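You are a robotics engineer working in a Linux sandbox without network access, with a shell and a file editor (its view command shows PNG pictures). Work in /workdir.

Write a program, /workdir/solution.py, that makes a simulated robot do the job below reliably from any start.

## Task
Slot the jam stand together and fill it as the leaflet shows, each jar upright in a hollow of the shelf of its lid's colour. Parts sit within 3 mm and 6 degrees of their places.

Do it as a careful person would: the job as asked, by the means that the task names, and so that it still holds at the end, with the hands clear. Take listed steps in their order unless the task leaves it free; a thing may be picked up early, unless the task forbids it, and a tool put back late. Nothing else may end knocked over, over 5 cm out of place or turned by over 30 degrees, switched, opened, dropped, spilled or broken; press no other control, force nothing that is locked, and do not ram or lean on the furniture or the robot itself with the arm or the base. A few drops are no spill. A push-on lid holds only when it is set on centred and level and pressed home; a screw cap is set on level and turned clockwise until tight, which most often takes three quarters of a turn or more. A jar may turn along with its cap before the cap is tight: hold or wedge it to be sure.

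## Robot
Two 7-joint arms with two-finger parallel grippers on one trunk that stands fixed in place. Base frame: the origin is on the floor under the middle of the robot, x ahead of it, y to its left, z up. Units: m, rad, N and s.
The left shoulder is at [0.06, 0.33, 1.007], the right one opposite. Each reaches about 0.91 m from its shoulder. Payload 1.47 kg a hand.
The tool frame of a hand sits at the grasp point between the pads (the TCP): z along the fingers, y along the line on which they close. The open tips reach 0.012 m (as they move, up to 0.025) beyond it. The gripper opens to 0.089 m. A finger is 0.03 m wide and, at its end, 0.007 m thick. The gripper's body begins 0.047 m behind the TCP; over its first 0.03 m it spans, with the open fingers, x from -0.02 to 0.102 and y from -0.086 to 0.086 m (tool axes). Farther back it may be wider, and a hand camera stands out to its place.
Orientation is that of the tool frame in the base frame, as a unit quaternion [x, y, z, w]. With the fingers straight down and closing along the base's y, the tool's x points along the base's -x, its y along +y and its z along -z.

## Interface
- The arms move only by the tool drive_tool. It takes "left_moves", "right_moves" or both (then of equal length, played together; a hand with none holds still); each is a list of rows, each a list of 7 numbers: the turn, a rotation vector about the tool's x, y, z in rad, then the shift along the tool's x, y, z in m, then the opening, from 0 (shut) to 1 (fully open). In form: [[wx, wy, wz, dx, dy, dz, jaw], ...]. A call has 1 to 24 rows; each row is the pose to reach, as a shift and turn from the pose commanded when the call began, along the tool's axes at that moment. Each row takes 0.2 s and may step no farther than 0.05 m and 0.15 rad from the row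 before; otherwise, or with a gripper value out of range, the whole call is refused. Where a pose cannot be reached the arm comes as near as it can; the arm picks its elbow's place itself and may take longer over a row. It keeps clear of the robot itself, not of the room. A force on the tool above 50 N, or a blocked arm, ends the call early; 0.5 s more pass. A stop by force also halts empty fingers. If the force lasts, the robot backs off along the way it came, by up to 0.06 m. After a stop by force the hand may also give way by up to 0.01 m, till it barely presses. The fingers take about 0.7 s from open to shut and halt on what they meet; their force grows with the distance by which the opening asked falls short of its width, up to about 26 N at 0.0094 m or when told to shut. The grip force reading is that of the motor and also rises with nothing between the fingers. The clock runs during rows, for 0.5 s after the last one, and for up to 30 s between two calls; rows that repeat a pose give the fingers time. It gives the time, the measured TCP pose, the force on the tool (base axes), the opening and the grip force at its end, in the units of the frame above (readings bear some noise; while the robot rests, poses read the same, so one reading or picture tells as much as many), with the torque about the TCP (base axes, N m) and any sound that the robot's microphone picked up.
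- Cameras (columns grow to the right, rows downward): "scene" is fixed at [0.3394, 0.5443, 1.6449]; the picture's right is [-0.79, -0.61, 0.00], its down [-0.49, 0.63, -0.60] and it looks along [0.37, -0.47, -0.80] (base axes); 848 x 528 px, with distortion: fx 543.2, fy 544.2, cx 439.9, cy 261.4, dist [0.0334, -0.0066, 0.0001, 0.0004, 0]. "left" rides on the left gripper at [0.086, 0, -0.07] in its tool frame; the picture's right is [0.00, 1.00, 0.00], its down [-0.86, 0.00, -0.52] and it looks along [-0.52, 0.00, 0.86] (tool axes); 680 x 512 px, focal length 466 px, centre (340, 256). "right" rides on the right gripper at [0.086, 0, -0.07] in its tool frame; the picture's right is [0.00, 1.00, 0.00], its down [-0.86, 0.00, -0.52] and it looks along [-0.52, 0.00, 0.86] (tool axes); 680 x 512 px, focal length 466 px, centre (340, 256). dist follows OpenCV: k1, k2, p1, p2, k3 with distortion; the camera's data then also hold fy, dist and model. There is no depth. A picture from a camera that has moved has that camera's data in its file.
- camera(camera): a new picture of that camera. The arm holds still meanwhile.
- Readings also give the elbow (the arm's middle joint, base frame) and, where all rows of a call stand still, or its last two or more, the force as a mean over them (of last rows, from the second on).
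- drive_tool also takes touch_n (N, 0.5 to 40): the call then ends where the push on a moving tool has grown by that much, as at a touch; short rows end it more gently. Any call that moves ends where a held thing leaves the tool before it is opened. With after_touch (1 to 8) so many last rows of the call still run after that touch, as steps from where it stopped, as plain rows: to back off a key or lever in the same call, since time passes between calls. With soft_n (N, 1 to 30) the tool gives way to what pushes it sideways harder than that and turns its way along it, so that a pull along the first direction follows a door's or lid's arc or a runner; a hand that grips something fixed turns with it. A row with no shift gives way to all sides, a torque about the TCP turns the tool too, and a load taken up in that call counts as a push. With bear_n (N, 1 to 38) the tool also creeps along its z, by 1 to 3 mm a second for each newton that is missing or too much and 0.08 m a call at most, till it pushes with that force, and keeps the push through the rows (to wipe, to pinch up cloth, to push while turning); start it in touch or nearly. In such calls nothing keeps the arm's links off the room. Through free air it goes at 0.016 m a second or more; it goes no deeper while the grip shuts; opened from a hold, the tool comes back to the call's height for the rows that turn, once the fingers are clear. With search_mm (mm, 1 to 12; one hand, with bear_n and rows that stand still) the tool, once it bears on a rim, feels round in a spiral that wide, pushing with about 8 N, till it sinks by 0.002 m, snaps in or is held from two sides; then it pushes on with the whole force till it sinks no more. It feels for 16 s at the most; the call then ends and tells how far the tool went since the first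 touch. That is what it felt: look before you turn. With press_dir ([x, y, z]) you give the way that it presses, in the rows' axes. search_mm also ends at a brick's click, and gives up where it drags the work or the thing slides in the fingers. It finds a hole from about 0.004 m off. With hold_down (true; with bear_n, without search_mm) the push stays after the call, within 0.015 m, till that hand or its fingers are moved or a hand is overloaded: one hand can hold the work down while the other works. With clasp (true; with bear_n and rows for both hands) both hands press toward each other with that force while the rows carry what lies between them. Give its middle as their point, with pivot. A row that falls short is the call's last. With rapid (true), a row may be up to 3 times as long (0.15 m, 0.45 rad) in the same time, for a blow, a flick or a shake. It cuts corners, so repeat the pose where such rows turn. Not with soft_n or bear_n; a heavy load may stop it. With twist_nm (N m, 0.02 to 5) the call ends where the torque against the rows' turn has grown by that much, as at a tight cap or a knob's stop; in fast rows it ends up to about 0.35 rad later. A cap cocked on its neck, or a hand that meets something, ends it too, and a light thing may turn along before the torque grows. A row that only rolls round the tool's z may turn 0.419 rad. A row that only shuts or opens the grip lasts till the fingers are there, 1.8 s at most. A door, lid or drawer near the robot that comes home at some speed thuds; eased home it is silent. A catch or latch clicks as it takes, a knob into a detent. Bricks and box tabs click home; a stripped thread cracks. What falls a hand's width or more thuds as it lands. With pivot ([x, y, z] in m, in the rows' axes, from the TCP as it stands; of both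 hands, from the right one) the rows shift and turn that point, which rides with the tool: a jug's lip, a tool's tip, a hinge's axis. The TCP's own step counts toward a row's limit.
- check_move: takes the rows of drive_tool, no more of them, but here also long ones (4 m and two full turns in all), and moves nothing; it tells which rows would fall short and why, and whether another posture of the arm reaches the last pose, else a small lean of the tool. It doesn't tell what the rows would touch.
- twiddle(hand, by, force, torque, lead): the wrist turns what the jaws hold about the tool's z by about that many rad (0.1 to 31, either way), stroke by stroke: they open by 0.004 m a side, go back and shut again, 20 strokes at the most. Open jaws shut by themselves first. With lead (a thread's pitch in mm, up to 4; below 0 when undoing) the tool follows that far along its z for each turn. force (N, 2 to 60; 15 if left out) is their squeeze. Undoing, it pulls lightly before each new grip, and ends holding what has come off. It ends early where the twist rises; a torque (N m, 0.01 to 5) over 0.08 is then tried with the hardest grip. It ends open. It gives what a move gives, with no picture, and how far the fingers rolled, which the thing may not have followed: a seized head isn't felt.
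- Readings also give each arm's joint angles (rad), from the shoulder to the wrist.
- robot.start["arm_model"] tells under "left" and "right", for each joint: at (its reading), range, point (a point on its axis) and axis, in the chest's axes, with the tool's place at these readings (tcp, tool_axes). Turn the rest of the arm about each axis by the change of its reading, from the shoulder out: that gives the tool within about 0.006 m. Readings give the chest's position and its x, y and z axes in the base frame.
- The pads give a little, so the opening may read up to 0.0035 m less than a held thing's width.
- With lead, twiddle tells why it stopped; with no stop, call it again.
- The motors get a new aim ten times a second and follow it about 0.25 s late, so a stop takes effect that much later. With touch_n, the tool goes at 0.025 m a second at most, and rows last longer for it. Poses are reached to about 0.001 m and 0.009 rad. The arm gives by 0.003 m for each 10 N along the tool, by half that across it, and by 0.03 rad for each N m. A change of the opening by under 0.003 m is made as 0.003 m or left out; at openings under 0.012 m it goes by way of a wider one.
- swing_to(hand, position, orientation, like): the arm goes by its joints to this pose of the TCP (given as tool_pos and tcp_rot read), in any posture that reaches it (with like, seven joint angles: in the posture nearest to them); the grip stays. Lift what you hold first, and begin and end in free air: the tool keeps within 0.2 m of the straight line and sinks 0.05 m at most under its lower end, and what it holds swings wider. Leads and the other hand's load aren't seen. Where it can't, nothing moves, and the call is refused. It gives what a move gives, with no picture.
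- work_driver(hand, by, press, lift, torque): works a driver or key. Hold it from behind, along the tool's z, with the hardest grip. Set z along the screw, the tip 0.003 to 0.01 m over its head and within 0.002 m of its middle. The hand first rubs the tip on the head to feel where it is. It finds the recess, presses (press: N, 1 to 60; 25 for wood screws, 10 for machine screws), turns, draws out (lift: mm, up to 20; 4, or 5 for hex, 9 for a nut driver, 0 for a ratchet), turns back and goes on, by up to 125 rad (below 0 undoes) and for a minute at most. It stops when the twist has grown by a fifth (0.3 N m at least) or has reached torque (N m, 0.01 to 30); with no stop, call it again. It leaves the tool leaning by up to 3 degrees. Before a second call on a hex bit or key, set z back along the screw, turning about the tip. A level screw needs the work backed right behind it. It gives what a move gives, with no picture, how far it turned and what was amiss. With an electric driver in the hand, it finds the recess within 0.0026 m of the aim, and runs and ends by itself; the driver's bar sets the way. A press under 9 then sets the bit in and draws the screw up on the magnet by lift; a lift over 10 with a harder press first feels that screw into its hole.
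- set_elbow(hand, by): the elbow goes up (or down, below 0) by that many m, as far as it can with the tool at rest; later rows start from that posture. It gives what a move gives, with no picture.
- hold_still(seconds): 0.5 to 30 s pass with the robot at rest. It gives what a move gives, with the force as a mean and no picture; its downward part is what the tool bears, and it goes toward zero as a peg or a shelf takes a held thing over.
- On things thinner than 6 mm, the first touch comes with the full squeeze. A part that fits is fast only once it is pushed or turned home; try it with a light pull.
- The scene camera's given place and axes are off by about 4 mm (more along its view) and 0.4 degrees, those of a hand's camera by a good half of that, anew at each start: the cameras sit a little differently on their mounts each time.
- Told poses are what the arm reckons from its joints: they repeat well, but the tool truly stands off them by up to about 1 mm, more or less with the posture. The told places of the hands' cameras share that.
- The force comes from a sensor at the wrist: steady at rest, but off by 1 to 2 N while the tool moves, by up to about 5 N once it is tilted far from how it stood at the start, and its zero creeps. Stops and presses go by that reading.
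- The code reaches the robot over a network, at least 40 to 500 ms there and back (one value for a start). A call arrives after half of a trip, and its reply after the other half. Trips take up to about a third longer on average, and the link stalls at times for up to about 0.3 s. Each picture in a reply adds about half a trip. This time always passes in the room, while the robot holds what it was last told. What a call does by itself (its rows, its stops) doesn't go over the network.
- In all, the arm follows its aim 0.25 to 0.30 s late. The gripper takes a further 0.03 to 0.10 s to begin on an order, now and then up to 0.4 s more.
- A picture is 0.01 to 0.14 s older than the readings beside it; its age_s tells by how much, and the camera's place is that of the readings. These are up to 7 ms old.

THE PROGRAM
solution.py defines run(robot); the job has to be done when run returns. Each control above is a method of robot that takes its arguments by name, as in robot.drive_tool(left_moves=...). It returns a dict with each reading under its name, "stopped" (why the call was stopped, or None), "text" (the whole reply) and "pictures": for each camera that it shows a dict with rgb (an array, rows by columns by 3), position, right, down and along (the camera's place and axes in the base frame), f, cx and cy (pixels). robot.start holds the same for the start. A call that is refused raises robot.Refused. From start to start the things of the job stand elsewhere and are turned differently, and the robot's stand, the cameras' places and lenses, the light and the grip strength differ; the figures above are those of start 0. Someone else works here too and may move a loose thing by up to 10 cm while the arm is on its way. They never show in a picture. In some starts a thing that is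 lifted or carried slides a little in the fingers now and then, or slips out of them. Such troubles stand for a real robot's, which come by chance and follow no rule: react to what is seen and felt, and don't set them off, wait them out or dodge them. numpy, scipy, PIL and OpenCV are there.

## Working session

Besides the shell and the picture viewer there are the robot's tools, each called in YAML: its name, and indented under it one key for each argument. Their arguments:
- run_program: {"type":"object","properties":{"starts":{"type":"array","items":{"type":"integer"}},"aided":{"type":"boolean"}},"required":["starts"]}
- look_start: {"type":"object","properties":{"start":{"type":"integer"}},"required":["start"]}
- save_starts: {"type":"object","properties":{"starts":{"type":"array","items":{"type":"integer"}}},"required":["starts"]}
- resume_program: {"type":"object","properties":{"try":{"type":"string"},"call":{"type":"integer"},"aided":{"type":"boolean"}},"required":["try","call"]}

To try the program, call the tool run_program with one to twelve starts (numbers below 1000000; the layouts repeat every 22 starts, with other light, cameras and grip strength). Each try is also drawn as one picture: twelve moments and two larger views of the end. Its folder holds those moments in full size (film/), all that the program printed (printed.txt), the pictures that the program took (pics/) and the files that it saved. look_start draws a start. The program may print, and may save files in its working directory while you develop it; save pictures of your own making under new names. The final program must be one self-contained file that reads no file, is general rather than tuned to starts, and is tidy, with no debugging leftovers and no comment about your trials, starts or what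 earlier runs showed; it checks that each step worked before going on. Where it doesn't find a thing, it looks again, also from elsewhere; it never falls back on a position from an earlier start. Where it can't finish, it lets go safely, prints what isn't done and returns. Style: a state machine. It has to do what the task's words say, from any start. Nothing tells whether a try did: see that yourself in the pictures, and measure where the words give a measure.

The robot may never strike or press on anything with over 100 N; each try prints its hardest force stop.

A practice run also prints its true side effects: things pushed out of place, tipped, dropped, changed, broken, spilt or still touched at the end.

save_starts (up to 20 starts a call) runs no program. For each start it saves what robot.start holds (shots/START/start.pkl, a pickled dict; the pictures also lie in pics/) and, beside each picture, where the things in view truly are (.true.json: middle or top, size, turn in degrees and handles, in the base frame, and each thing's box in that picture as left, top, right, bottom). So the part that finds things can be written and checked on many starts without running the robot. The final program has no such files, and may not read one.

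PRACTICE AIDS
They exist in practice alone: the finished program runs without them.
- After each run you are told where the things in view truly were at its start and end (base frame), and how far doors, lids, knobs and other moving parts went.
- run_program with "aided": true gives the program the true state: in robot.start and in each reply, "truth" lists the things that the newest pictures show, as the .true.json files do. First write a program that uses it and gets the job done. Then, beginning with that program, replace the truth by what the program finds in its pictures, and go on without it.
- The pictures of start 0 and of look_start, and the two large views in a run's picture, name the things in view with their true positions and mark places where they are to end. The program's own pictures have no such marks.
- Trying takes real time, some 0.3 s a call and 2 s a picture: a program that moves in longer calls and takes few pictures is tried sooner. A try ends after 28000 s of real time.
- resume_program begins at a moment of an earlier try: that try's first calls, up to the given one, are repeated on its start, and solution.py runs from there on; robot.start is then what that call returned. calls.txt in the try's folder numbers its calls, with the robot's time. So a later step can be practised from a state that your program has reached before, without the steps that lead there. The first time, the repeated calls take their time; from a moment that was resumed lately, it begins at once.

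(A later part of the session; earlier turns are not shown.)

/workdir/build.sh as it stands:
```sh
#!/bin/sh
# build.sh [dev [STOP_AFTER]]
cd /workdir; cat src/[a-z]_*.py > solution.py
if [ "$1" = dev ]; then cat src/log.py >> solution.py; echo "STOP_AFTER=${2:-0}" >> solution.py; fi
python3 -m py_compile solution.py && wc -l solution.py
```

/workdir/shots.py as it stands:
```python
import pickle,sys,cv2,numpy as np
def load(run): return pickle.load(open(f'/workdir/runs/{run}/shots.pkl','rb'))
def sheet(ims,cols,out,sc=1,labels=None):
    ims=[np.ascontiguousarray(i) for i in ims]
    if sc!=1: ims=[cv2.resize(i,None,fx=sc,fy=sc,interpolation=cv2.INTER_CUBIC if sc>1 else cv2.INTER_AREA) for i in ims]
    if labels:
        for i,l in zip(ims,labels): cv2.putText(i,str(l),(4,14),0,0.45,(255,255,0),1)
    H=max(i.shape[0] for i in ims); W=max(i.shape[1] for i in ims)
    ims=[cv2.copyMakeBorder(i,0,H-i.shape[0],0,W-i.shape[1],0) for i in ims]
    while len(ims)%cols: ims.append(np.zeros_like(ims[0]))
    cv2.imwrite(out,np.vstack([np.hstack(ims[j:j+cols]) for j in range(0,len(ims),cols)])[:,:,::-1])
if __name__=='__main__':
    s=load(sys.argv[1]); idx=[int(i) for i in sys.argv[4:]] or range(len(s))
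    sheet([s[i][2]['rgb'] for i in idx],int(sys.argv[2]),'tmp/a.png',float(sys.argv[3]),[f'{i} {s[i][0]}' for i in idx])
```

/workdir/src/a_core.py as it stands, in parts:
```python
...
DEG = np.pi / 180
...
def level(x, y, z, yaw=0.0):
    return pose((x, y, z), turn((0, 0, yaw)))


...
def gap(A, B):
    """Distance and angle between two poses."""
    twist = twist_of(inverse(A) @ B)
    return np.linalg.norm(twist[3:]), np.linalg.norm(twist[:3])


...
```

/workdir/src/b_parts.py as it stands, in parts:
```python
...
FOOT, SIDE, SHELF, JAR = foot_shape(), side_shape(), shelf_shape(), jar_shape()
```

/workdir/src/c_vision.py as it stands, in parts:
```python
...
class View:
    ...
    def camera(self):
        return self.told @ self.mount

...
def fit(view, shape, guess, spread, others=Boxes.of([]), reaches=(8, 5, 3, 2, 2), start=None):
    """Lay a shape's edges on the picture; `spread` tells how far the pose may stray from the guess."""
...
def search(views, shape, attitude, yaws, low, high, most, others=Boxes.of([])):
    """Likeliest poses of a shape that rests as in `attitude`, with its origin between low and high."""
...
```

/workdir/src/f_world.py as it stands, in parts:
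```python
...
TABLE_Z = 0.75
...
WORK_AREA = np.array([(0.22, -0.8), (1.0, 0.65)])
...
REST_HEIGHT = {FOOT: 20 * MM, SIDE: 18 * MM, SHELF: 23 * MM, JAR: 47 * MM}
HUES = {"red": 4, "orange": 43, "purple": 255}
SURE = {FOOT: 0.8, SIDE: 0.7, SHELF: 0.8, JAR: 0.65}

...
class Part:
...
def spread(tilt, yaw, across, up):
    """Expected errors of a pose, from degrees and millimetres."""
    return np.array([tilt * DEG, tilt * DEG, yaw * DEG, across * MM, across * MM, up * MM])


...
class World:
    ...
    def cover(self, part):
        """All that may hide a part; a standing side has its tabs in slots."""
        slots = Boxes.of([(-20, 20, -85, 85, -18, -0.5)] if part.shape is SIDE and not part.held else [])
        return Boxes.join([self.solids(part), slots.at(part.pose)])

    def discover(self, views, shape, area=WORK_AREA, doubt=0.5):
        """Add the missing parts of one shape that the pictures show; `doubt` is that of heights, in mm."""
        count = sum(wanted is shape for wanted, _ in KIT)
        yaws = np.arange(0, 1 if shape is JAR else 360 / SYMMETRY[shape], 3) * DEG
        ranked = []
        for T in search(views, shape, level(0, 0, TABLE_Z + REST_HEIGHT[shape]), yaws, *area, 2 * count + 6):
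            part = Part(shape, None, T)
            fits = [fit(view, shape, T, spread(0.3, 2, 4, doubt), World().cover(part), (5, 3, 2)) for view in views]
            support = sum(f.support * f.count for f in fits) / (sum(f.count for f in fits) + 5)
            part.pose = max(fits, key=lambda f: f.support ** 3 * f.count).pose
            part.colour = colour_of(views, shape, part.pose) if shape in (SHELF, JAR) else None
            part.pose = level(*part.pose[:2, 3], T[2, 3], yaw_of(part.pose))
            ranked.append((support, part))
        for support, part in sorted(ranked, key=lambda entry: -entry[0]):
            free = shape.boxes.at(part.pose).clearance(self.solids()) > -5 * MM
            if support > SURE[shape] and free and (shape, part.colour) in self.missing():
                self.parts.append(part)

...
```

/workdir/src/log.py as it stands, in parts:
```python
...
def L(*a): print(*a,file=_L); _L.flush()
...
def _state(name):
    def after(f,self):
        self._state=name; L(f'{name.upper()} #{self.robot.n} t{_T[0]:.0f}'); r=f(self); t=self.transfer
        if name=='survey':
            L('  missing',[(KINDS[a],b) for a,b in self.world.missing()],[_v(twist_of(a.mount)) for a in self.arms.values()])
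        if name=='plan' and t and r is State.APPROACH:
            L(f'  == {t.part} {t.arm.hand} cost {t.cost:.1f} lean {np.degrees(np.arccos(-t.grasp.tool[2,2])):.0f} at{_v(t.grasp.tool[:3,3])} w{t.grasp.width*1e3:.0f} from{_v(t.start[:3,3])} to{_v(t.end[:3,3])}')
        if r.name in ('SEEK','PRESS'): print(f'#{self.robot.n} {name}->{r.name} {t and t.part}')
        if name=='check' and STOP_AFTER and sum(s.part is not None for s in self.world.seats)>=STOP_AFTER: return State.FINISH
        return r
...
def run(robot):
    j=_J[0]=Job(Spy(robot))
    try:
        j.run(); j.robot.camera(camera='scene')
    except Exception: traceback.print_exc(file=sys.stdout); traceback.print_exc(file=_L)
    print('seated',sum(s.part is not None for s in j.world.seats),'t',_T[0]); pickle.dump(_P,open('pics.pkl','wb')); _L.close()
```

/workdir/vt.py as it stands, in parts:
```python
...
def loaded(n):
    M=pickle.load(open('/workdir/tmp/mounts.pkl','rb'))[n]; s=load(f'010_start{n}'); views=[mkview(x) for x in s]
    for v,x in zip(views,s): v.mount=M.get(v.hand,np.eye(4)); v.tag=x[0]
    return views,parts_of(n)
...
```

```bash
cd /workdir && cat > tmp/w5.py <<'E'
exec(open('/workdir/vt.py').read())
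sh={'s':SIDE,'j':JAR}[sys.argv[1]]
for n in map(int,sys.argv[2:]):
    views,parts=loaded(n); vs=[v for v in views if v.tag in('survey','calib')]
    yaws=np.arange(0,1 if sh is JAR else 360,3)*DEG; line=f'{n}: '
    for T in search(vs,sh,level(0,0,TABLE_Z+REST_HEIGHT[sh]),yaws,*WORK_AREA,10 if sh is SIDE else 24):
        part=Part(sh,None,T); fits=[fit(v,sh,T,spread(.3,2,4,.5),World().cover(part),(5,3,2)) for v in vs]
        su=sum(f.support*f.count for f in fits)/(sum(f.count for f in fits)+5)
        d=min(gap(q.pose,T)[0]+(gap(q.pose,T)[1]*.05 if sh is SIDE else 0) for q in parts if q.shape is sh)
        line+=f'{"T" if d<.008 else "f"}{su:.2f}/{sum(f.count for f in fits)}/{sum(f.count>0 for f in fits)} '
    print(line)
E
python3 tmp/w5.py s 0 1 2 5 8 9 & python3 tmp/w5.py s 11 14 15 17 18 20; wait; python3 tmp/w5.py j 15 18 20 0 5
```

```text
11: T0.91/1238/8 T0.86/1386/9 f0.37/385/5 f0.38/122/1 f0.25/333/3 f0.36/112/1 f0.26/349/4 f0.42/293/3 f0.33/150/2 f0.36/191/2 
14: T0.87/1356/7 T0.85/1247/7 f0.38/154/3 f0.32/161/1 f0.36/138/1 f0.48/319/5 f0.41/157/2 f0.54/119/1 f0.39/129/1 f0.40/109/2 
15: T0.87/1308/7 T0.85/1162/7 f0.55/184/1 f0.66/148/1 f0.56/199/2 f0.85/105/1 f0.40/691/4 f0.52/140/2 f0.35/351/6 f0.39/300/2 
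17: T0.87/1377/9 T0.86/1052/6 f0.25/112/1 f0.27/132/1 f0.39/242/2 f0.32/138/1 f0.24/84/1 f0.37/116/1 f0.29/98/1 f0.28/110/1 
18: T0.83/1149/6 T0.78/1226/7 f0.31/141/3 f0.52/169/2 f0.51/182/2 f0.52/299/4 f0.78/113/1 f0.41/276/4 f0.40/257/2 f0.44/154/2 
20: T0.87/1399/7 T0.85/1199/9 f0.40/171/2 f0.41/190/2 f0.34/172/2 f0.33/156/2 f0.58/77/1 f0.33/232/4 f0.33/190/2 f0.28/317/4 
0: T0.86/1227/7 T0.83/1244/8 f0.42/165/1 f0.45/168/1 f0.37/155/1 f0.25/173/1 f0.39/464/5 f0.45/121/1 f0.40/293/5 f0.30/166/1 
1: T0.85/942/6 T0.83/1058/8 f0.48/141/1 f0.57/88/1 f0.58/122/1 f0.36/194/1 f0.43/373/5 f0.34/244/1 f0.49/291/4 f0.34/160/1 
2: T0.85/945/7 T0.82/932/7 f0.50/289/4 f0.49/151/1 f0.39/163/1 f0.29/803/5 f0.47/205/4 f0.45/176/3 f0.39/164/1 f0.24/468/3 
5: T0.83/1319/7 T0.79/1460/9 f0.45/165/1 f0.29/184/1 f0.33/146/1 f0.31/176/1 f0.38/173/2 f0.31/156/1 f0.33/105/1 f0.26/95/1 
8: T0.87/1140/7 T0.87/1524/9 f0.56/169/2 f0.50/170/2 f0.54/168/2 f0.36/76/1 f0.26/122/1 f0.39/142/2 f0.35/101/1 f0.46/184/1 
9: T0.85/1050/7 T0.85/1395/9 f0.44/162/2 f0.53/174/2 f0.45/184/2 f0.58/141/1 f0.41/183/2 f0.40/210/2 f0.40/144/1 f0.36/247/2 
15: T0.87/254/3 T0.88/304/4 T0.87/196/2 T0.79/179/3 T0.86/115/1 T0.76/93/2 T0.71/118/2 f0.35/434/4 f0.29/410/4 f0.37/88/2 f0.38/408/4 f0.34/611/6 
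18: T0.84/331/4 T0.80/295/4 T0.80/277/3 T0.63/155/2 T0.70/119/1 T0.78/184/3 T0.69/161/3 T0.00/0/0 f0.31/54/1 f0.50/357/5 
20: T0.71/445/5 T0.73/336/5 T0.68/302/4 T0.64/277/3 T0.79/264/3 T0.68/186/2 T0.74/217/2 T0.59/191/2 T0.67/228/2 f0.41/671/6 f0.45/699/6 f0.44/696/6 f0.44/690/6 f0.27/118/1 f0.55/642/6 f0.35/503/5 f0.42/701/6 f0.33/512/6 f0.30/118/1 f0.36/489/5 f0.30/70/2 f0.25/41/1 f0.28/118/1 f0.32/535/5 
0: T0.87/356/3 T0.87/251/3 T0.85/227/2 T0.87/311/3 T0.94/389/4 T0.83/258/3 T0.84/236/2 T0.92/118/1 T0.84/176/2 f0.47/424/5 f0.40/535/5 f0.48/592/6 f0.41/517/5 f0.40/586/5 f0.44/579/5 f0.40/554/5 f0.55/544/6 f0.36/418/5 f0.29/53/1 f0.35/119/1 f0.32/106/3 
5: T0.79/370/4 T0.79/419/5 T0.72/248/3 T0.75/375/4 T0.71/154/2 T0.72/185/3 T0.73/116/1 T0.68/238/2 T0.70/170/2 f0.37/586/5 f0.38/615/6 f0.39/599/6 f0.29/480/5 f0.37/520/5 f0.32/119/1 f0.38/697/6 f0.33/119/1 f0.54/622/6 f0.38/697/6 f0.40/94/1 f0.27/76/1 f0.34/69/1 f0.20/107/1 f0.31/50/1 
```

```bash
cd /workdir && python3 - <<'E'
s=open('src/f_world.py').read()
s=s.replace("(sum(f.count for f in fits) + 5)","(sum(f.count for f in fits) + (60 if shape is SIDE else 5))").replace("JAR: 0.65}","JAR: 0.6}")
open('src/f_world.py','w').write(s)
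s=open('src/log.py').read()
s=s.replace("j.run(); j.robot.camera(camera='scene')","j.run(); [j.robot.camera(camera=c) for c in ('scene','left','right')]")
s=s.replace("print(f'#{self.robot.n} {name}->{r.name} {t and t.part}')","print(f'#{self.robot.n} {name}->{r.name} {t and t.part}'); L('->',r.name)")
open('src/log.py','w').write(s)
E
./build.sh dev
```

```text
1278 solution.py
```

run_program:
  starts: [0,2,3,6,7,9,10,11,12,13,15,18]
  aided: true

```text
start 0: the program did not end by itself; ended at 54 s after 28 calls; force stops 0; side effects: none; picture: runs/012_start0/film.png
truly, at the start (base frame, m): slate foot middle [0.741, -0.071, 0.76], turned -13.0 degrees; stepped side middle [0.715, 0.163, 0.815], turned -99.0 degrees; stepped side middle [0.709, 0.119, 0.815], turned -99.0 degrees; red jar shelf middle [0.741, 0.329, 0.768], turned -9.0 degrees; red jam jar middle [0.632, -0.265, 0.776], turned -94.0 degrees; red jam jar middle [0.678, -0.384, 0.776], turned -134.0 degrees; red jam jar middle [0.736, -0.33, 0.776], turned -174.0 degrees; orange jar shelf middle [0.754, 0.416, 0.768], turned -9.0 degrees; orange jam jar middle [0.628, -0.323, 0.776], turned -54.0 degrees; orange jam jar middle [0.686, -0.268, 0.776], turned -94.0 degrees; orange jam jar middle [0.732, -0.388, 0.776], turned -134.0 degrees; purple jar shelf middle [0.727, 0.242, 0.768], turned -9.0 degrees; purple jam jar middle [0.625, -0.381, 0.776], turned -14.0 degrees; purple jam jar middle [0.682, -0.326, 0.776], turned -54.0 degrees; purple jam jar middle [0.746, -0.265, 0.776], turned -77.0 degrees; rimmed jar board middle [0.682, -0.326, 0.756], turned -94.0 degrees
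truly, at the end (base frame, m): slate foot middle [0.741, -0.071, 0.76], turned -13.0 degrees; stepped side middle [0.715, 0.163, 0.815], turned -99.0 degrees; stepped side middle [0.709, 0.119, 0.815], turned -99.0 degrees; red jar shelf middle [0.741, 0.329, 0.768], turned -9.0 degrees; red jam jar middle [0.632, -0.265, 0.776], turned -94.0 degrees; red jam jar middle [0.678, -0.384, 0.776], turned -134.0 degrees; red jam jar middle [0.736, -0.33, 0.776], turned -174.0 degrees; orange jar shelf middle [0.754, 0.416, 0.768], turned -9.0 degrees; orange jam jar middle [0.628, -0.323, 0.776], turned -54.0 degrees; orange jam jar middle [0.686, -0.268, 0.776], turned -94.0 degrees; orange jam jar middle [0.732, -0.388, 0.776], turned -134.0 degrees; purple jar shelf middle [0.727, 0.242, 0.768], turned -9.0 degrees; purple jam jar middle [0.625, -0.381, 0.776], turned -14.0 degrees; purple jam jar middle [0.682, -0.326, 0.776], turned -54.0 degrees; purple jam jar middle [0.746, -0.265, 0.776], turned -77.0 degrees; ribbed parts board middle [0.733, 0.28, 0.759], turned -99.0 degrees

start 2: the program ran to its end; ended at 687 s after 323 calls; force stops 0; side effects: none; picture: runs/012_start2/film.png
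truly, at the start (base frame, m): slate foot middle [0.404, -0.063, 0.76], turned -81.0 degrees; stepped side middle [0.342, 0.152, 0.815], turned -92.0 degrees; stepped side middle [0.34, 0.107, 0.815], turned -92.0 degrees; red jar shelf middle [0.347, 0.32, 0.768], turned -2.0 degrees; red jam jar middle [0.287, -0.256, 0.776], turned -89.0 degrees; red jam jar middle [0.343, -0.371, 0.776], turned -129.0 degrees; red jam jar middle [0.396, -0.312, 0.776], turned -169.0 degrees; orange jar shelf middle [0.349, 0.408, 0.768], turned -2.0 degrees; orange jam jar middle [0.288, -0.314, 0.776], turned -49.0 degrees; orange jam jar middle [0.341, -0.255, 0.776], turned -89.0 degrees; orange jam jar middle [0.397, -0.37, 0.776], turned -129.0 degrees; purple jar shelf middle [0.344, 0.232, 0.768], turned -2.0 degrees; purple jam jar middle [0.289, -0.372, 0.776], turned -9.0 degrees; purple jam jar middle [0.342, -0.313, 0.776], turned -49.0 degrees; purple jam jar middle [0.395, -0.254, 0.776], turned -89.0 degrees; leaflet middle [0.649, 0.005, 0.883], turned -89.0 degrees
truly, at the end (base frame, m): slate foot middle [0.404, -0.063, 0.76], turned -82.0 degrees; stepped side middle [0.39, 0.032, 0.816], turned -81.0 degrees; stepped side middle [0.418, -0.158, 0.816], turned -81.0 degrees; red jar shelf middle [0.344, -0.072, 0.811], turned -81.0 degrees; red jam jar middle [0.325, -0.315, 0.776], turned -90.0 degrees; red jam jar middle [0.343, -0.371, 0.776], turned -129.0 degrees; red jam jar middle [0.396, -0.312, 0.776], turned -169.0 degrees; orange jar shelf middle [0.404, -0.063, 0.839], turned -81.0 degrees; orange jam jar middle [0.395, -0.006, 0.859], turned -130.0 degrees; orange jam jar middle [0.404, -0.063, 0.859], turned 160.0 degrees; orange jam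 jar middle [0.413, -0.12, 0.859], turned 165.0 degrees; purple jar shelf middle [0.465, -0.053, 0.867], turned -81.0 degrees; purple jam jar middle [0.473, -0.111, 0.887], turned -30.0 degrees; purple jam jar middle [0.465, -0.054, 0.887], turned -71.0 degrees; purple jam jar middle [0.456, 0.004, 0.887], turned -111.0 degrees; rimmed jar board middle [0.342, -0.313, 0.756], turned -89.0 degrees
#320 approach->SEEK red jar
seated 11 t 684.8

start 3: the program ran to its end; ended at 126 s after 49 calls; force stops 0; side effects: rack cheek0 is still touched; picture: runs/012_start3/film.png
truly, at the start (base frame, m): slate foot middle [0.621, -0.042, 0.76], turned -82.0 degrees; stepped side middle [0.562, 0.169, 0.815], turned -82.0 degrees; stepped side middle [0.568, 0.125, 0.815], turned -82.0 degrees; red jar shelf middle [0.539, 0.336, 0.768], turned 8.0 degrees; red jam jar middle [0.606, -0.229, 0.776], turned -90.0 degrees; red jam jar middle [0.661, -0.344, 0.776], turned -130.0 degrees; red jam jar middle [0.715, -0.286, 0.776], turned -170.0 degrees; orange jar shelf middle [0.527, 0.423, 0.768], turned 8.0 degrees; orange jam jar middle [0.607, -0.287, 0.776], turned -50.0 degrees; orange jam jar middle [0.66, -0.228, 0.776], turned -90.0 degrees; orange jam jar middle [0.721, -0.351, 0.776], turned 76.0 degrees; purple jar shelf middle [0.551, 0.249, 0.768], turned 8.0 degrees; purple jam jar middle [0.607, -0.345, 0.776], turned -10.0 degrees; purple jam jar middle [0.661, -0.286, 0.776], turned -50.0 degrees; purple jam jar middle [0.714, -0.228, 0.776], turned -90.0 degrees; ribbed parts board middle [0.546, 0.286, 0.759], turned -82.0 degrees
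truly, at the end (base frame, m): slate foot middle [0.621, -0.042, 0.76], turned -82.0 degrees; stepped side middle [0.629, -0.139, 0.877], turned -82.0 degrees; stepped side middle [0.568, 0.125, 0.815], turned -82.0 degrees; red jar shelf middle [0.539, 0.336, 0.768], turned 8.0 degrees; red jam jar middle [0.606, -0.229, 0.776], turned -90.0 degrees; red jam jar middle [0.661, -0.344, 0.776], turned -130.0 degrees; red jam jar middle [0.715, -0.286, 0.776], turned -170.0 degrees; orange jar shelf middle [0.527, 0.423, 0.768], turned 8.0 degrees; orange jam jar middle [0.607, -0.287, 0.776], turned -50.0 degrees; orange jam jar middle [0.66, -0.228, 0.776], turned -90.0 degrees; orange jam jar middle [0.721, -0.351, 0.776], turned 76.0 degrees; purple jar shelf middle [0.551, 0.249, 0.768], turned 8.0 degrees; purple jam jar middle [0.607, -0.345, 0.776], turned -10.0 degrees; purple jam jar middle [0.661, -0.286, 0.776], turned -50.0 degrees; purple jam jar middle [0.714, -0.228, 0.776], turned -90.0 degrees; rimmed jar board middle [0.661, -0.286, 0.756], turned -89.0 degrees
#46 carry->SEEK side
seated 0 t 125.4

start 6: the program ran to its end; ended at 471 s after 236 calls; force stops 0; side effects: none; picture: runs/012_start6/film.png
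truly, at the start (base frame, m): slate foot middle [0.6, -0.012, 0.76], turned -170.0 degrees; stepped side middle [0.566, 0.207, 0.815], turned -84.0 degrees; stepped side middle [0.571, 0.162, 0.815], turned -84.0 degrees; red jar shelf middle [0.548, 0.374, 0.768], turned 6.0 degrees; red jam jar middle [0.57, -0.19, 0.776], turned -87.0 degrees; red jam jar middle [0.629, -0.303, 0.776], turned -127.0 degrees; red jam jar middle [0.68, -0.243, 0.776], turned -167.0 degrees; orange jar shelf middle [0.539, 0.462, 0.768], turned 6.0 degrees; orange jam jar middle [0.573, -0.248, 0.776], turned -47.0 degrees; orange jam jar middle [0.624, -0.188, 0.776], turned -87.0 degrees; orange jam jar middle [0.683, -0.301, 0.776], turned -127.0 degrees; purple jar shelf middle [0.557, 0.287, 0.768], turned 6.0 degrees; purple jam jar middle [0.575, -0.306, 0.776], turned -7.0 degrees; purple jam jar middle [0.627, -0.245, 0.776], turned -47.0 degrees; purple jam jar middle [0.678, -0.185, 0.776], turned -87.0 degrees; rimmed jar board middle [0.627, -0.245, 0.756], turned -87.0 degrees
truly, at the end (base frame, m): slate foot middle [0.6, -0.012, 0.76], turned -170.0 degrees; stepped side middle [0.507, -0.029, 0.817], turned -170.0 degrees; stepped side middle [0.696, 0.005, 0.817], turned -170.0 degrees; red jam jar middle [0.57, -0.19, 0.776], turned -87.0 degrees; red jam jar middle [0.629, -0.303, 0.776], turned -127.0 degrees; red jam jar middle [0.681, -0.243, 0.776], turned -167.0 degrees; orange jam jar middle [0.62, -0.251, 0.776], turned -47.0 degrees; orange jam jar middle [0.624, -0.187, 0.776], turned -87.0 degrees; orange jam jar middle [0.683, -0.301, 0.776], turned -127.0 degrees; purple jar shelf middle [0.613, -0.072, 0.867], turned 10.0 degrees; rimmed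 jar board middle [0.627, -0.245, 0.756], turned -87.0 degrees; saucer middle [0.877, -0.389, 0.761], turned 92.0 degrees; coffee cup middle [0.928, -0.205, 0.784], turned 7.0 degrees; leaflet middle [0.846, 0.097, 0.883], turned -82.0 degrees
#233 approach->SEEK orange jar
seated 8 t 469.0

start 7: the program ran to its end; ended at 130 s after 47 calls; force stops 0; side effects: none; picture: runs/012_start7/film.png
truly, at the start (base frame, m): slate foot middle [0.609, 0.018, 0.76], turned -78.0 degrees; stepped side middle [0.563, 0.256, 0.815], turned -88.0 degrees; stepped side middle [0.565, 0.211, 0.815], turned -88.0 degrees; red jar shelf middle [0.556, 0.423, 0.768], turned 2.0 degrees; red jam jar middle [0.572, -0.167, 0.776], turned -77.0 degrees; red jam jar middle [0.652, -0.267, 0.776], turned -117.0 degrees; red jam jar middle [0.691, -0.198, 0.776], turned -157.0 degrees; orange jar shelf middle [0.553, 0.511, 0.768], turned 2.0 degrees; orange jam jar middle [0.586, -0.223, 0.776], turned -37.0 degrees; orange jam jar middle [0.625, -0.155, 0.776], turned -77.0 degrees; orange jam jar middle [0.704, -0.255, 0.776], turned -117.0 degrees; purple jar shelf middle [0.56, 0.336, 0.768], turned 2.0 degrees; purple jam jar middle [0.599, -0.28, 0.776], turned 3.0 degrees; purple jam jar middle [0.638, -0.211, 0.776], turned -37.0 degrees; purple jam jar middle [0.678, -0.142, 0.776], turned -77.0 degrees; copper hopper middle [0.301, -0.792, 0.773], turned 148.0 degrees
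truly, at the end (base frame, m): slate foot middle [0.609, 0.018, 0.76], turned -78.0 degrees; stepped side middle [0.563, 0.256, 0.815], turned -88.0 degrees; stepped side middle [0.569, 0.102, 0.774], turned -94.0 degrees; red jar shelf middle [0.556, 0.423, 0.768], turned 2.0 degrees; red jam jar middle [0.572, -0.167, 0.776], turned -77.0 degrees; red jam jar middle [0.652, -0.267, 0.776], turned -117.0 degrees; red jam jar middle [0.691, -0.198, 0.776], turned -157.0 degrees; orange jar shelf middle [0.553, 0.511, 0.768], turned 2.0 degrees; orange jam jar middle [0.586, -0.223, 0.776], turned -37.0 degrees; orange jam jar middle [0.625, -0.155, 0.776], turned -77.0 degrees; orange jam jar middle [0.704, -0.255, 0.776], turned -117.0 degrees; purple jar shelf middle [0.56, 0.336, 0.768], turned 2.0 degrees; purple jam jar middle [0.599, -0.28, 0.776], turned 3.0 degrees; purple jam jar middle [0.638, -0.211, 0.776], turned -37.0 degrees; purple jam jar middle [0.678, -0.142, 0.776], turned -77.0 degrees; ribbed parts board middle [0.558, 0.373, 0.759], turned -88.0 degrees
#44 carry->SEEK side
seated 0 t 128.2

start 9: the program ran to its end; ended at 103 s after 46 calls; force stops 0; side effects: none; picture: runs/012_start9/film.png
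truly, at the start (base frame, m): slate foot middle [0.726, -0.036, 0.76], turned -95.0 degrees; stepped side middle [0.725, 0.186, 0.815], turned -86.0 degrees; stepped side middle [0.728, 0.141, 0.815], turned -86.0 degrees; red jar shelf middle [0.713, 0.353, 0.768], turned 4.0 degrees; red jam jar middle [0.613, -0.231, 0.776], turned -83.0 degrees; red jam jar middle [0.681, -0.339, 0.776], turned -123.0 degrees; red jam jar middle [0.728, -0.275, 0.776], turned -163.0 degrees; orange jar shelf middle [0.707, 0.441, 0.768], turned 4.0 degrees; orange jam jar middle [0.621, -0.289, 0.776], turned -43.0 degrees; orange jam jar middle [0.667, -0.224, 0.776], turned -83.0 degrees; orange jam jar middle [0.735, -0.333, 0.776], turned -123.0 degrees; purple jar shelf middle [0.719, 0.266, 0.768], turned 4.0 degrees; purple jam jar middle [0.628, -0.346, 0.776], turned -3.0 degrees; purple jam jar middle [0.674, -0.282, 0.776], turned -43.0 degrees; purple jam jar middle [0.721, -0.218, 0.776], turned -83.0 degrees; rimmed jar board middle [0.674, -0.282, 0.756], turned -83.0 degrees
truly, at the end (base frame, m): slate foot middle [0.726, -0.036, 0.76], turned -95.0 degrees; stepped side middle [0.725, 0.186, 0.815], turned -86.0 degrees; stepped side middle [0.728, 0.141, 0.815], turned -86.0 degrees; red jar shelf middle [0.713, 0.353, 0.768], turned 4.0 degrees; red jam jar middle [0.613, -0.231, 0.776], turned -83.0 degrees; red jam jar middle [0.681, -0.339, 0.776], turned -123.0 degrees; red jam jar middle [0.728, -0.275, 0.776], turned -163.0 degrees; orange jar shelf middle [0.707, 0.441, 0.768], turned 4.0 degrees; orange jam jar middle [0.621, -0.289, 0.776], turned -43.0 degrees; orange jam jar middle [0.667, -0.224, 0.776], turned -83.0 degrees; orange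 jam jar middle [0.735, -0.333, 0.776], turned -123.0 degrees; purple jar shelf middle [0.719, 0.266, 0.768], turned 4.0 degrees; purple jam jar middle [0.628, -0.346, 0.776], turned -3.0 degrees; purple jam jar middle [0.674, -0.282, 0.776], turned -43.0 degrees; purple jam jar middle [0.721, -0.218, 0.776], turned -83.0 degrees
seated 0 t 101.2

start 10: the program ran to its end; ended at 508 s after 257 calls; force stops 0; side effects: none; picture: runs/012_start10/film.png
truly, at the start (base frame, m): slate foot middle [0.661, -0.234, 0.76], turned -94.0 degrees; stepped side middle [0.713, -0.017, 0.815], turned -103.0 degrees; stepped side middle [0.703, -0.061, 0.815], turned -103.0 degrees; red jar shelf middle [0.753, 0.146, 0.768], turned -13.0 degrees; red jam jar middle [0.558, -0.403, 0.776], turned -103.0 degrees; red jam jar middle [0.585, -0.528, 0.776], turned -143.0 degrees; red jam jar middle [0.651, -0.483, 0.776], turned 177.0 degrees; orange jar shelf middle [0.773, 0.232, 0.768], turned -13.0 degrees; orange jam jar middle [0.545, -0.459, 0.776], turned -63.0 degrees; orange jam jar middle [0.611, -0.415, 0.776], turned -103.0 degrees; orange jam jar middle [0.641, -0.552, 0.776], turned 79.0 degrees; purple jar shelf middle [0.732, 0.061, 0.768], turned -13.0 degrees; purple jam jar middle [0.532, -0.516, 0.776], turned -23.0 degrees; purple jam jar middle [0.598, -0.471, 0.776], turned -63.0 degrees; purple jam jar middle [0.663, -0.426, 0.776], turned -103.0 degrees; rimmed jar board middle [0.598, -0.471, 0.756], turned -103.0 degrees
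truly, at the end (base frame, m): slate foot middle [0.661, -0.234, 0.76], turned -94.0 degrees; stepped side middle [0.654, -0.33, 0.817], turned -94.0 degrees; stepped side middle [0.668, -0.139, 0.817], turned -94.0 degrees; red jar shelf middle [0.601, -0.23, 0.818], turned -94.0 degrees; red jam jar middle [0.558, -0.403, 0.776], turned -103.0 degrees; red jam jar middle [0.585, -0.528, 0.776], turned -143.0 degrees; red jam jar middle [0.651, -0.483, 0.776], turned 177.0 degrees; orange jar shelf middle [0.661, -0.235, 0.839], turned -94.0 degrees; orange jam jar middle [0.545, -0.459, 0.776], turned -63.0 degrees; orange jam jar middle [0.595, -0.441, 0.776], turned -104.0 degrees; orange jam jar middle [0.657, -0.294, 0.859], turned 74.0 degrees; purple jar shelf middle [0.722, -0.24, 0.867], turned 85.0 degrees; purple jam jar middle [0.722, -0.24, 0.887], turned 3.0 degrees; purple jam jar middle [0.727, -0.181, 0.887], turned 143.0 degrees; purple jam jar middle [0.718, -0.297, 0.887], turned -78.0 degrees; rimmed jar board middle [0.598, -0.471, 0.756], turned -103.0 degrees
#254 approach->SEEK orange jar
seated 9 t 506.7

start 11: the program ran to its end; ended at 200 s after 102 calls; force stops 0; side effects: rack cheek1 is still touched; picture: runs/012_start11/film.png
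truly, at the start (base frame, m): slate foot middle [0.565, -0.257, 0.76], turned 155.0 degrees; stepped side middle [0.658, -0.04, 0.815], turned -94.0 degrees; stepped side middle [0.655, -0.085, 0.815], turned -94.0 degrees; red jar shelf middle [0.67, 0.128, 0.768], turned -4.0 degrees; red jam jar middle [0.473, -0.424, 0.776], turned -102.0 degrees; red jam jar middle [0.502, -0.549, 0.776], turned -142.0 degrees; red jam jar middle [0.566, -0.503, 0.776], turned 178.0 degrees; orange jar shelf middle [0.677, 0.215, 0.768], turned -4.0 degrees; orange jam jar middle [0.461, -0.481, 0.776], turned -62.0 degrees; orange jam jar middle [0.525, -0.435, 0.776], turned -102.0 degrees; orange jam jar middle [0.555, -0.56, 0.776], turned -142.0 degrees; purple jar shelf middle [0.664, 0.04, 0.768], turned -4.0 degrees; purple jam jar middle [0.449, -0.538, 0.776], turned -22.0 degrees; purple jam jar middle [0.514, -0.492, 0.776], turned -62.0 degrees; purple jam jar middle [0.578, -0.446, 0.776], turned -102.0 degrees; rimmed jar board middle [0.514, -0.492, 0.756], turned -102.0 degrees
truly, at the end (base frame, m): slate foot middle [0.565, -0.257, 0.76], turned 156.0 degrees; stepped side middle [0.658, -0.04, 0.815], turned -94.0 degrees; stepped side middle [0.483, -0.221, 0.83], turned 156.0 degrees; red jar shelf middle [0.67, 0.128, 0.768], turned -4.0 degrees; red jam jar middle [0.473, -0.424, 0.776], turned -102.0 degrees; red jam jar middle [0.502, -0.549, 0.776], turned -142.0 degrees; red jam jar middle [0.566, -0.503, 0.776], turned 178.0 degrees; orange jar shelf middle [0.677, 0.215, 0.768], turned -4.0 degrees; orange jam jar middle [0.461, -0.481, 0.776], turned -62.0 degrees; orange jam jar middle [0.525, -0.435, 0.776], turned -102.0 degrees;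 orange jam jar middle [0.555, -0.56, 0.776], turned -142.0 degrees; purple jar shelf middle [0.664, 0.04, 0.768], turned -4.0 degrees; purple jam jar middle [0.449, -0.538, 0.776], turned -22.0 degrees; purple jam jar middle [0.514, -0.492, 0.776], turned -62.0 degrees; purple jam jar middle [0.578, -0.446, 0.776], turned -102.0 degrees; rimmed jar board middle [0.514, -0.492, 0.756], turned -102.0 degrees
#99 seat->SEEK side
seated 0 t 197.7

start 12: the program ran to its end; ended at 309 s after 150 calls; force stops 0; side effects: rack shelf strawberry is still touched; picture: runs/012_start12/film.png
truly, at the start (base frame, m): slate foot middle [0.609, -0.032, 0.76], turned 8.0 degrees; stepped side middle [0.578, 0.172, 0.815], turned -87.0 degrees; stepped side middle [0.58, 0.127, 0.815], turned -87.0 degrees; red jar shelf middle [0.568, 0.34, 0.768], turned 3.0 degrees; red jam jar middle [0.543, -0.23, 0.776], turned -94.0 degrees; red jam jar middle [0.589, -0.35, 0.776], turned -134.0 degrees; red jam jar middle [0.647, -0.296, 0.776], turned -174.0 degrees; orange jar shelf middle [0.563, 0.427, 0.768], turned 3.0 degrees; orange jam jar middle [0.539, -0.288, 0.776], turned -54.0 degrees; orange jam jar middle [0.597, -0.234, 0.776], turned -94.0 degrees; orange jam jar middle [0.642, -0.354, 0.776], turned -134.0 degrees; purple jar shelf middle [0.573, 0.252, 0.768], turned 3.0 degrees; purple jam jar middle [0.535, -0.346, 0.776], turned -14.0 degrees; purple jam jar middle [0.593, -0.292, 0.776], turned -54.0 degrees; purple jam jar middle [0.651, -0.238, 0.776], turned -94.0 degrees; ribbed parts board middle [0.571, 0.29, 0.759], turned -87.0 degrees
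truly, at the end (base frame, m): slate foot middle [0.609, -0.032, 0.76], turned 8.0 degrees; stepped side middle [0.706, -0.019, 0.817], turned 8.0 degrees; stepped side middle [0.515, -0.045, 0.817], turned 7.0 degrees; red jar shelf middle [0.614, -0.093, 0.867], turned 10.0 degrees; red jam jar middle [0.543, -0.23, 0.776], turned -94.0 degrees; red jam jar middle [0.647, -0.296, 0.776], turned -174.0 degrees; orange jar shelf middle [0.611, -0.032, 0.84], turned 8.0 degrees; orange jam jar middle [0.539, -0.288, 0.776], turned -54.0 degrees; orange jam jar middle [0.597, -0.234, 0.776], turned -94.0 degrees; orange jam jar middle [0.642, -0.354, 0.776], turned -134.0 degrees; purple jar shelf middle [0.603, 0.029, 0.868], turned 8.0 degrees; purple jam jar middle [0.535, -0.346, 0.776], turned -14.0 degrees; purple jam jar middle [0.593, -0.292, 0.776], turned -54.0 degrees; purple jam jar middle [0.651, -0.238, 0.776], turned -94.0 degrees; rimmed jar board middle [0.593, -0.292, 0.756], turned -94.0 degrees; leaflet middle [0.863, 0.043, 0.883], turned -91.0 degrees
#147 carry->SEEK red shelf
seated 4 t 307.6

start 13: the program ran to its end; ended at 513 s after 235 calls; force stops 0; side effects: none; picture: runs/012_start13/film.png
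truly, at the start (base frame, m): slate foot middle [0.634, 0.011, 0.76], turned -77.0 degrees; stepped side middle [0.603, 0.249, 0.815], turned -75.0 degrees; stepped side middle [0.615, 0.206, 0.815], turned -75.0 degrees; red jar shelf middle [0.559, 0.411, 0.768], turned 15.0 degrees; red jam jar middle [0.619, -0.171, 0.776], turned -77.0 degrees; red jam jar middle [0.698, -0.272, 0.776], turned -117.0 degrees; red jam jar middle [0.737, -0.203, 0.776], turned -157.0 degrees; orange jar shelf middle [0.535, 0.496, 0.768], turned 15.0 degrees; orange jam jar middle [0.632, -0.228, 0.776], turned -37.0 degrees; orange jam jar middle [0.672, -0.159, 0.776], turned -77.0 degrees; orange jam jar middle [0.751, -0.259, 0.776], turned -117.0 degrees; purple jar shelf middle [0.582, 0.326, 0.768], turned 15.0 degrees; purple jam jar middle [0.646, -0.284, 0.776], turned 3.0 degrees; purple jam jar middle [0.685, -0.215, 0.776], turned -37.0 degrees; purple jam jar middle [0.724, -0.146, 0.776], turned -77.0 degrees; copper hopper middle [0.315, -0.806, 0.773], turned 148.0 degrees
truly, at the end (base frame, m): slate foot middle [0.634, 0.011, 0.76], turned -77.0 degrees; stepped side middle [0.656, -0.083, 0.817], turned -77.0 degrees; stepped side middle [0.613, 0.103, 0.817], turned -77.0 degrees; red jar shelf middle [0.576, -0.004, 0.811], turned -77.0 degrees; red jam jar middle [0.619, -0.171, 0.776], turned -77.0 degrees; red jam jar middle [0.698, -0.272, 0.776], turned -117.0 degrees; red jam jar middle [0.737, -0.203, 0.776], turned -157.0 degrees; orange jar shelf middle [0.635, 0.009, 0.839], turned 103.0 degrees; orange jam jar middle [0.676, -0.219, 0.776], turned -41.0 degrees; orange jam jar middle [0.672, -0.159, 0.776], turned -77.0 degrees; orange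 jam jar middle [0.751, -0.259, 0.776], turned -117.0 degrees; purple jar shelf middle [0.694, 0.022, 0.867], turned -77.0 degrees; purple jam jar middle [0.681, 0.079, 0.887], turned -9.0 degrees; rimmed jar board middle [0.685, -0.215, 0.756], turned -77.0 degrees; coffee cup middle [0.987, -0.129, 0.784], turned 14.0 degrees; saucer middle [1.025, -0.314, 0.761], turned 96.0 degrees
#232 approach->SEEK orange jar
seated 8 t 509.9

start 15: the program ran to its end; ended at 288 s after 138 calls; force stops 0; side effects: none; picture: runs/012_start15/film.png
truly, at the start (base frame, m): slate foot middle [0.605, -0.444, 0.76], turned -120.0 degrees; stepped side middle [0.7, -0.241, 0.815], turned -131.0 degrees; stepped side middle [0.671, -0.275, 0.815], turned -131.0 degrees; red jar shelf middle [0.809, -0.113, 0.768], turned -41.0 degrees; red jam jar middle [0.402, -0.54, 0.776], turned -121.0 degrees; red jam jar middle [0.389, -0.667, 0.776], turned -161.0 degrees; red jam jar middle [0.465, -0.645, 0.776], turned 159.0 degrees; orange jar shelf middle [0.866, -0.047, 0.768], turned -41.0 degrees; orange jam jar middle [0.372, -0.59, 0.776], turned -81.0 degrees; orange jam jar middle [0.448, -0.568, 0.776], turned -121.0 degrees; orange jam jar middle [0.435, -0.695, 0.776], turned -161.0 degrees; purple jar shelf middle [0.752, -0.18, 0.768], turned -41.0 degrees; purple jam jar middle [0.342, -0.639, 0.776], turned -41.0 degrees; purple jam jar middle [0.418, -0.618, 0.776], turned -81.0 degrees; purple jam jar middle [0.495, -0.596, 0.776], turned -121.0 degrees; rimmed jar board middle [0.418, -0.618, 0.756], turned -121.0 degrees
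truly, at the end (base frame, m): slate foot middle [0.605, -0.444, 0.76], turned -120.0 degrees; stepped side middle [0.556, -0.531, 0.817], turned -120.0 degrees; stepped side middle [0.651, -0.364, 0.817], turned -120.0 degrees; red jar shelf middle [0.809, -0.113, 0.768], turned -41.0 degrees; red jam jar middle [0.402, -0.54, 0.776], turned -121.0 degrees; red jam jar middle [0.389, -0.667, 0.776], turned -161.0 degrees; red jam jar middle [0.465, -0.645, 0.776], turned 159.0 degrees; orange jar shelf middle [0.602, -0.449, 0.839], turned -120.0 degrees; orange jam jar middle [0.372, -0.59, 0.776], turned -81.0 degrees; orange jam jar middle [0.448, -0.568, 0.776], turned -121.0 degrees; orange jam jar middle [0.435, -0.695, 0.776], turned -161.0 degrees; purple jar shelf middle [0.655, -0.481, 0.867], turned -119.0 degrees; purple jam jar middle [0.342, -0.639, 0.776], turned -41.0 degrees; purple jam jar middle [0.418, -0.618, 0.776], turned -81.0 degrees; purple jam jar middle [0.495, -0.596, 0.776], turned -121.0 degrees; leaflet middle [0.857, -0.524, 0.883], turned -122.0 degrees
#135 check->SEEK orange shelf
seated 3 t 287.5

start 18: the program ran to its end; ended at 150 s after 44 calls; force stops 0; side effects: none; picture: runs/012_start18/film.png
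truly, at the start (base frame, m): slate foot middle [0.547, -0.414, 0.76], turned -124.0 degrees; stepped side middle [0.718, -0.242, 0.815], turned -116.0 degrees; stepped side middle [0.698, -0.282, 0.815], turned -116.0 degrees; red jar shelf middle [0.792, -0.091, 0.768], turned -26.0 degrees; red jam jar middle [0.419, -0.539, 0.776], turned -121.0 degrees; red jam jar middle [0.405, -0.667, 0.776], turned -161.0 degrees; red jam jar middle [0.481, -0.645, 0.776], turned 159.0 degrees; orange jar shelf middle [0.83, -0.012, 0.768], turned -26.0 degrees; orange jam jar middle [0.389, -0.589, 0.776], turned -81.0 degrees; orange jam jar middle [0.466, -0.568, 0.776], turned -121.0 degrees; orange jam jar middle [0.451, -0.695, 0.776], turned -161.0 degrees; purple jar shelf middle [0.753, -0.17, 0.768], turned -26.0 degrees; purple jam jar middle [0.359, -0.638, 0.776], turned -41.0 degrees; purple jam jar middle [0.435, -0.617, 0.776], turned -81.0 degrees; purple jam jar middle [0.512, -0.596, 0.776], turned -121.0 degrees; rimmed jar board middle [0.435, -0.617, 0.756], turned -121.0 degrees
truly, at the end (base frame, m): slate foot middle [0.547, -0.414, 0.76], turned -124.0 degrees; stepped side middle [0.718, -0.242, 0.815], turned -116.0 degrees; stepped side middle [0.698, -0.282, 0.815], turned -116.0 degrees; red jar shelf middle [0.792, -0.091, 0.768], turned -26.0 degrees; red jam jar middle [0.419, -0.539, 0.776], turned -121.0 degrees; red jam jar middle [0.405, -0.667, 0.776], turned -161.0 degrees; red jam jar middle [0.481, -0.645, 0.776], turned 159.0 degrees; orange jar shelf middle [0.83, -0.012, 0.768], turned -26.0 degrees; orange jam jar middle [0.389, -0.589, 0.776], turned -81.0 degrees; orange jam jar middle [0.466, -0.568, 0.776], turned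 -121.0 degrees; orange jam jar middle [0.451, -0.695, 0.776], turned -161.0 degrees; purple jar shelf middle [0.753, -0.17, 0.768], turned -26.0 degrees; purple jam jar middle [0.359, -0.638, 0.776], turned -41.0 degrees; purple jam jar middle [0.435, -0.617, 0.776], turned -81.0 degrees; purple jam jar middle [0.512, -0.596, 0.776], turned -121.0 degrees; rimmed jar board middle [0.435, -0.617, 0.756], turned -121.0 degrees
seated 0 t 148.7
```

```bash
cd /workdir; cat runs/012_start0/printed.txt; tail -5 runs/012_start0/log.txt | cut -c1-200; tail -3 runs/012_start0/calls.txt | cut -c1-200; for r in 9 18; do grep -A3 missing runs/012_start$r/log.txt| cut -c1-200; done; for r in 3 7; do echo == $r; sed -n '/^PLAN/,$p' runs/012_start$r/log.txt | cut -c1-220; done
```

```text
  #24 t49 l n16  at[693.4 247.5 999.2] err[-0.1 0.4 -0.0] F[0.1 0.0 -0.1] M[-5.0 2.0 -2.0] w88.8  [0.2 0.2 -0.0 1.9 0.0 0.5 -0.0]
  #25 pic 8 left
  #26 t50 r n34  at[487.0 -358.4 1176.8] err[187.0 191.6 26.8] F[-0.1 0.1 0.2] M[-1.0 -2.0 0.0] w88.8 fell short [2.5 -1.2 -0.6 1.3 -1.4 2.7 -3.1]
  #27 t54 l n16  at[715.4 208.8 999.0] err[-0.3 0.3 -0.2] F[0.0 0.0 0.1] M[0.0 -2.0 1.0] w88.8  [0.6 0.7 -0.3 1.1 -0.3 1.3 1.5]
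  #28 pic 9 left
26 50.0 s drive_tool
27 53.8 s drive_tool
28 53.8 s camera
  missing [('jar', 'orange')] ['[-4.3 3.0 -0.2 0.5 -0.8 2.3]', '[5.3 -0.1 -0.0 -0.0 -0.6 4.3]']
FINISH #41 t94
  #42 t100 l n5  at[300.0 549.6 1150.2] err[0.0 -0.4 0.2] F[0.2 0.1 -0.1] M[-2.0 2.0 -1.0] w88.9  
  #43 t101 r n33  at[472.8 -366.1 1175.9] err[172.8 183.9 25.9] F[-0.7 0.8 -0.3] M[-12.0 -10.0 1.0] w88.9 fell short [2.4 -1.3 -0.6 1.3 -1.4 2.7 -3.1]
  missing [('side', None)] ['[6.7 -4.4 -0.6 -3.9 0.4 0.7]', '[1.9 1.8 1.5 -1.0 0.2 -7.2]']
FINISH #39 t134
  #40 t144 l n5  at[300.1 549.7 1149.7] err[0.1 -0.3 -0.3] F[-0.3 0.2 0.0] M[-3.0 -4.0 -1.0] w88.7  
  #41 t149 r n20  at[299.2 -550.5 1150.1] err[-0.8 -0.5 0.1] F[-0.3 0.0 0.4] M[0.0 -4.0 0.0] w88.7  [-0.2 -0.5 -0.4 2.0 -0.2 1.7 0.2]
== 3
PLAN #29 t58
  == side right cost 0.7 lean 30 at[-0.0 26.8 75.3] w9 from[561.3 169.8 768.0] to[633.8 -137.7 770.0]
APPROACH #29 t58
  #31 t78 l n35  at[300.6 549.9 1149.8] err[0.6 -0.1 -0.2] F[0.1 0.2 -0.3] M[-3.0 2.0 0.0] w88.7  [-0.9 -0.5 0.1 2.0 0.1 1.7 -0.1]
  #32 t79 r n55  at[509.7 -391.4 1167.8] err[-78.1 -564.8 214.5] F[0.2 -0.2 -0.2] M[4.0 5.0 -2.0] w19.7 fell short [2.5 -1.3 -0.6 1.2 -1.5 2.7 -3.1]
  #33 t86 settle moved[0.3 -0.2 -0.4] dq[-2.5 1.4 0.5 0.1 1.5 -0.9 5.5]
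  #34 pic 10 right
     fit side n64 s0.71 d[-0.1 0.0 2.3 0.7 3.8 0.0]
  #37 t100 r n58  at[591.3 173.2 903.5] err[-0.4 -0.1 0.2] F[0.2 0.2 0.3] M[-4.0 6.0 -3.0] w19.7  [0.5 0.8 0.4 1.3 -0.9 0.8 1.2]
  #38 pic 11 right
     fit side n106 s0.63 d[-0.3 -0.8 1.3 -2.5 1.4 0.0]
GRASP #38 t100
  #39 t104 r n2 {'touch_n': 3} at[592.5 176.0 842.9] err[-0.3 -0.1 -0.4] F[0.3 0.4 0.4] M[-6.0 8.0 -4.0] w19.7  
  #40 t105 r n2  at[592.7 175.4 842.7] err[-0.1 -0.7 -0.6] F[0.5 -1.5 0.6] M[-22.0 23.0 -5.0] w9.3  
  #41 pic 12 right
     fit side n62 s0.56 d[0.2 -0.3 1.0 -1.9 -1.2 0.0]
  #42 t116 r n1 {'pace': 0.005} at[592.6 176.6 863.5] err[-0.2 0.5 0.2] F[0.7 -0.2 -0.4] M[3.0 10.0 2.0] w9.3  
CARRY #42 t116
  #44 t124 r n31  at[659.8 -134.6 904.9] err[-0.4 -0.2 0.2] F[0.1 -0.2 -0.4] M[3.0 5.0 2.0] w9.3  [-0.1 0.4 0.4 2.0 -0.6 0.4 0.7]
  #45 t125 settle moved[0.4 0.5 -0.7] dq[0.5 -0.0 -0.6 0.0 0.4 -0.1 -0.3]
  #46 pic 13 right
     fit side n65 s0.49 d[-0.3 -3.8 2.1 -1.2 0.1 0.0]
-> SEEK
SEEK #46 t125
  #47 pic 14 scene
  #48 pic 15 left
  #49 pic 16 right
== 7
PLAN #28 t83
  == side right cost 0.7 lean 30 at[-0.0 26.8 75.3] w9 from[563.7 210.0 768.0] to[626.6 -76.1 770.0]
APPROACH #28 t83
  #30 t92 l n38  at[300.1 550.0 1149.4] err[0.1 0.0 -0.6] F[0.2 0.1 0.1] M[0.0 2.0 0.0] w88.8  [-0.6 -0.5 -0.1 2.0 -0.0 1.6 -0.0]
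  #33 t108 r n60  at[590.3 212.0 953.5] err[-0.1 1.0 0.2] F[0.1 0.3 0.3] M[-5.0 2.0 -2.0] w19.5  [-1.8 -1.1 2.1 1.0 0.5 1.0 0.6]
  #34 t114 settle moved[0.0 -1.0 -0.6] dq[2.9 1.9 -2.5 0.0 -0.6 -0.1 0.3]
  #35 pic 10 right
     fit side n143 s0.86 d[-0.0 -0.1 6.8 -0.5 0.9 0.0]
  #36 t116 r n7  at[590.9 212.0 903.4] err[-0.4 0.3 0.1] F[0.0 0.4 0.3] M[-5.0 0.0 -2.0] w19.5  
  #37 pic 11 right
     fit side n103 s0.91 d[0.1 -0.0 0.3 -0.0 -0.2 0.1]
GRASP #37 t116
  #38 t120 r n2 {'touch_n': 3} at[591.0 212.0 843.6] err[-0.1 0.3 0.2] F[0.1 0.4 0.2] M[-3.0 1.0 -3.0] w19.5  
  #39 t122 r n2  at[590.9 211.9 843.6] err[-0.2 0.2 0.2] F[0.0 0.1 0.4] M[-3.0 12.0 -1.0] w8.9  
  #40 pic 12 right
     fit side n50 s0.93 d[-0.2 -0.0 2.4 0.1 -0.1 -0.1]
  #41 t124 r n1 {'pace': 0.005} at[590.9 212.3 863.3] err[-0.2 0.6 -0.1] F[-0.1 0.2 -0.9] M[-1.0 -3.0 -2.0] w8.9  
CARRY #41 t124
  #42 t127 r n25  at[612.1 113.9 905.5] err[-40.6 184.4 -0.1] F[0.0 0.5 0.0] M[-6.0 -1.0 -4.0] w0.0 stopped in row 11 (right hand): the held thing left the tool; the comm [1.0 0.6 -0.4 1.6 -0.2 0.6 0.8]
  #43 t128 settle moved[0.6 0.3 -0.1] dq[-0.1 -0.0 0.1 -0.0 -0.1 0.0 0.1]
  #44 pic 13 right
     fit side n46 s0.10 d[-0.0 0.7 -0.4 0.2 0.0 0.0]
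-> SEEK
SEEK #44 t128
  #45 pic 14 scene
  #46 pic 15 left
  #47 pic 16 right
```

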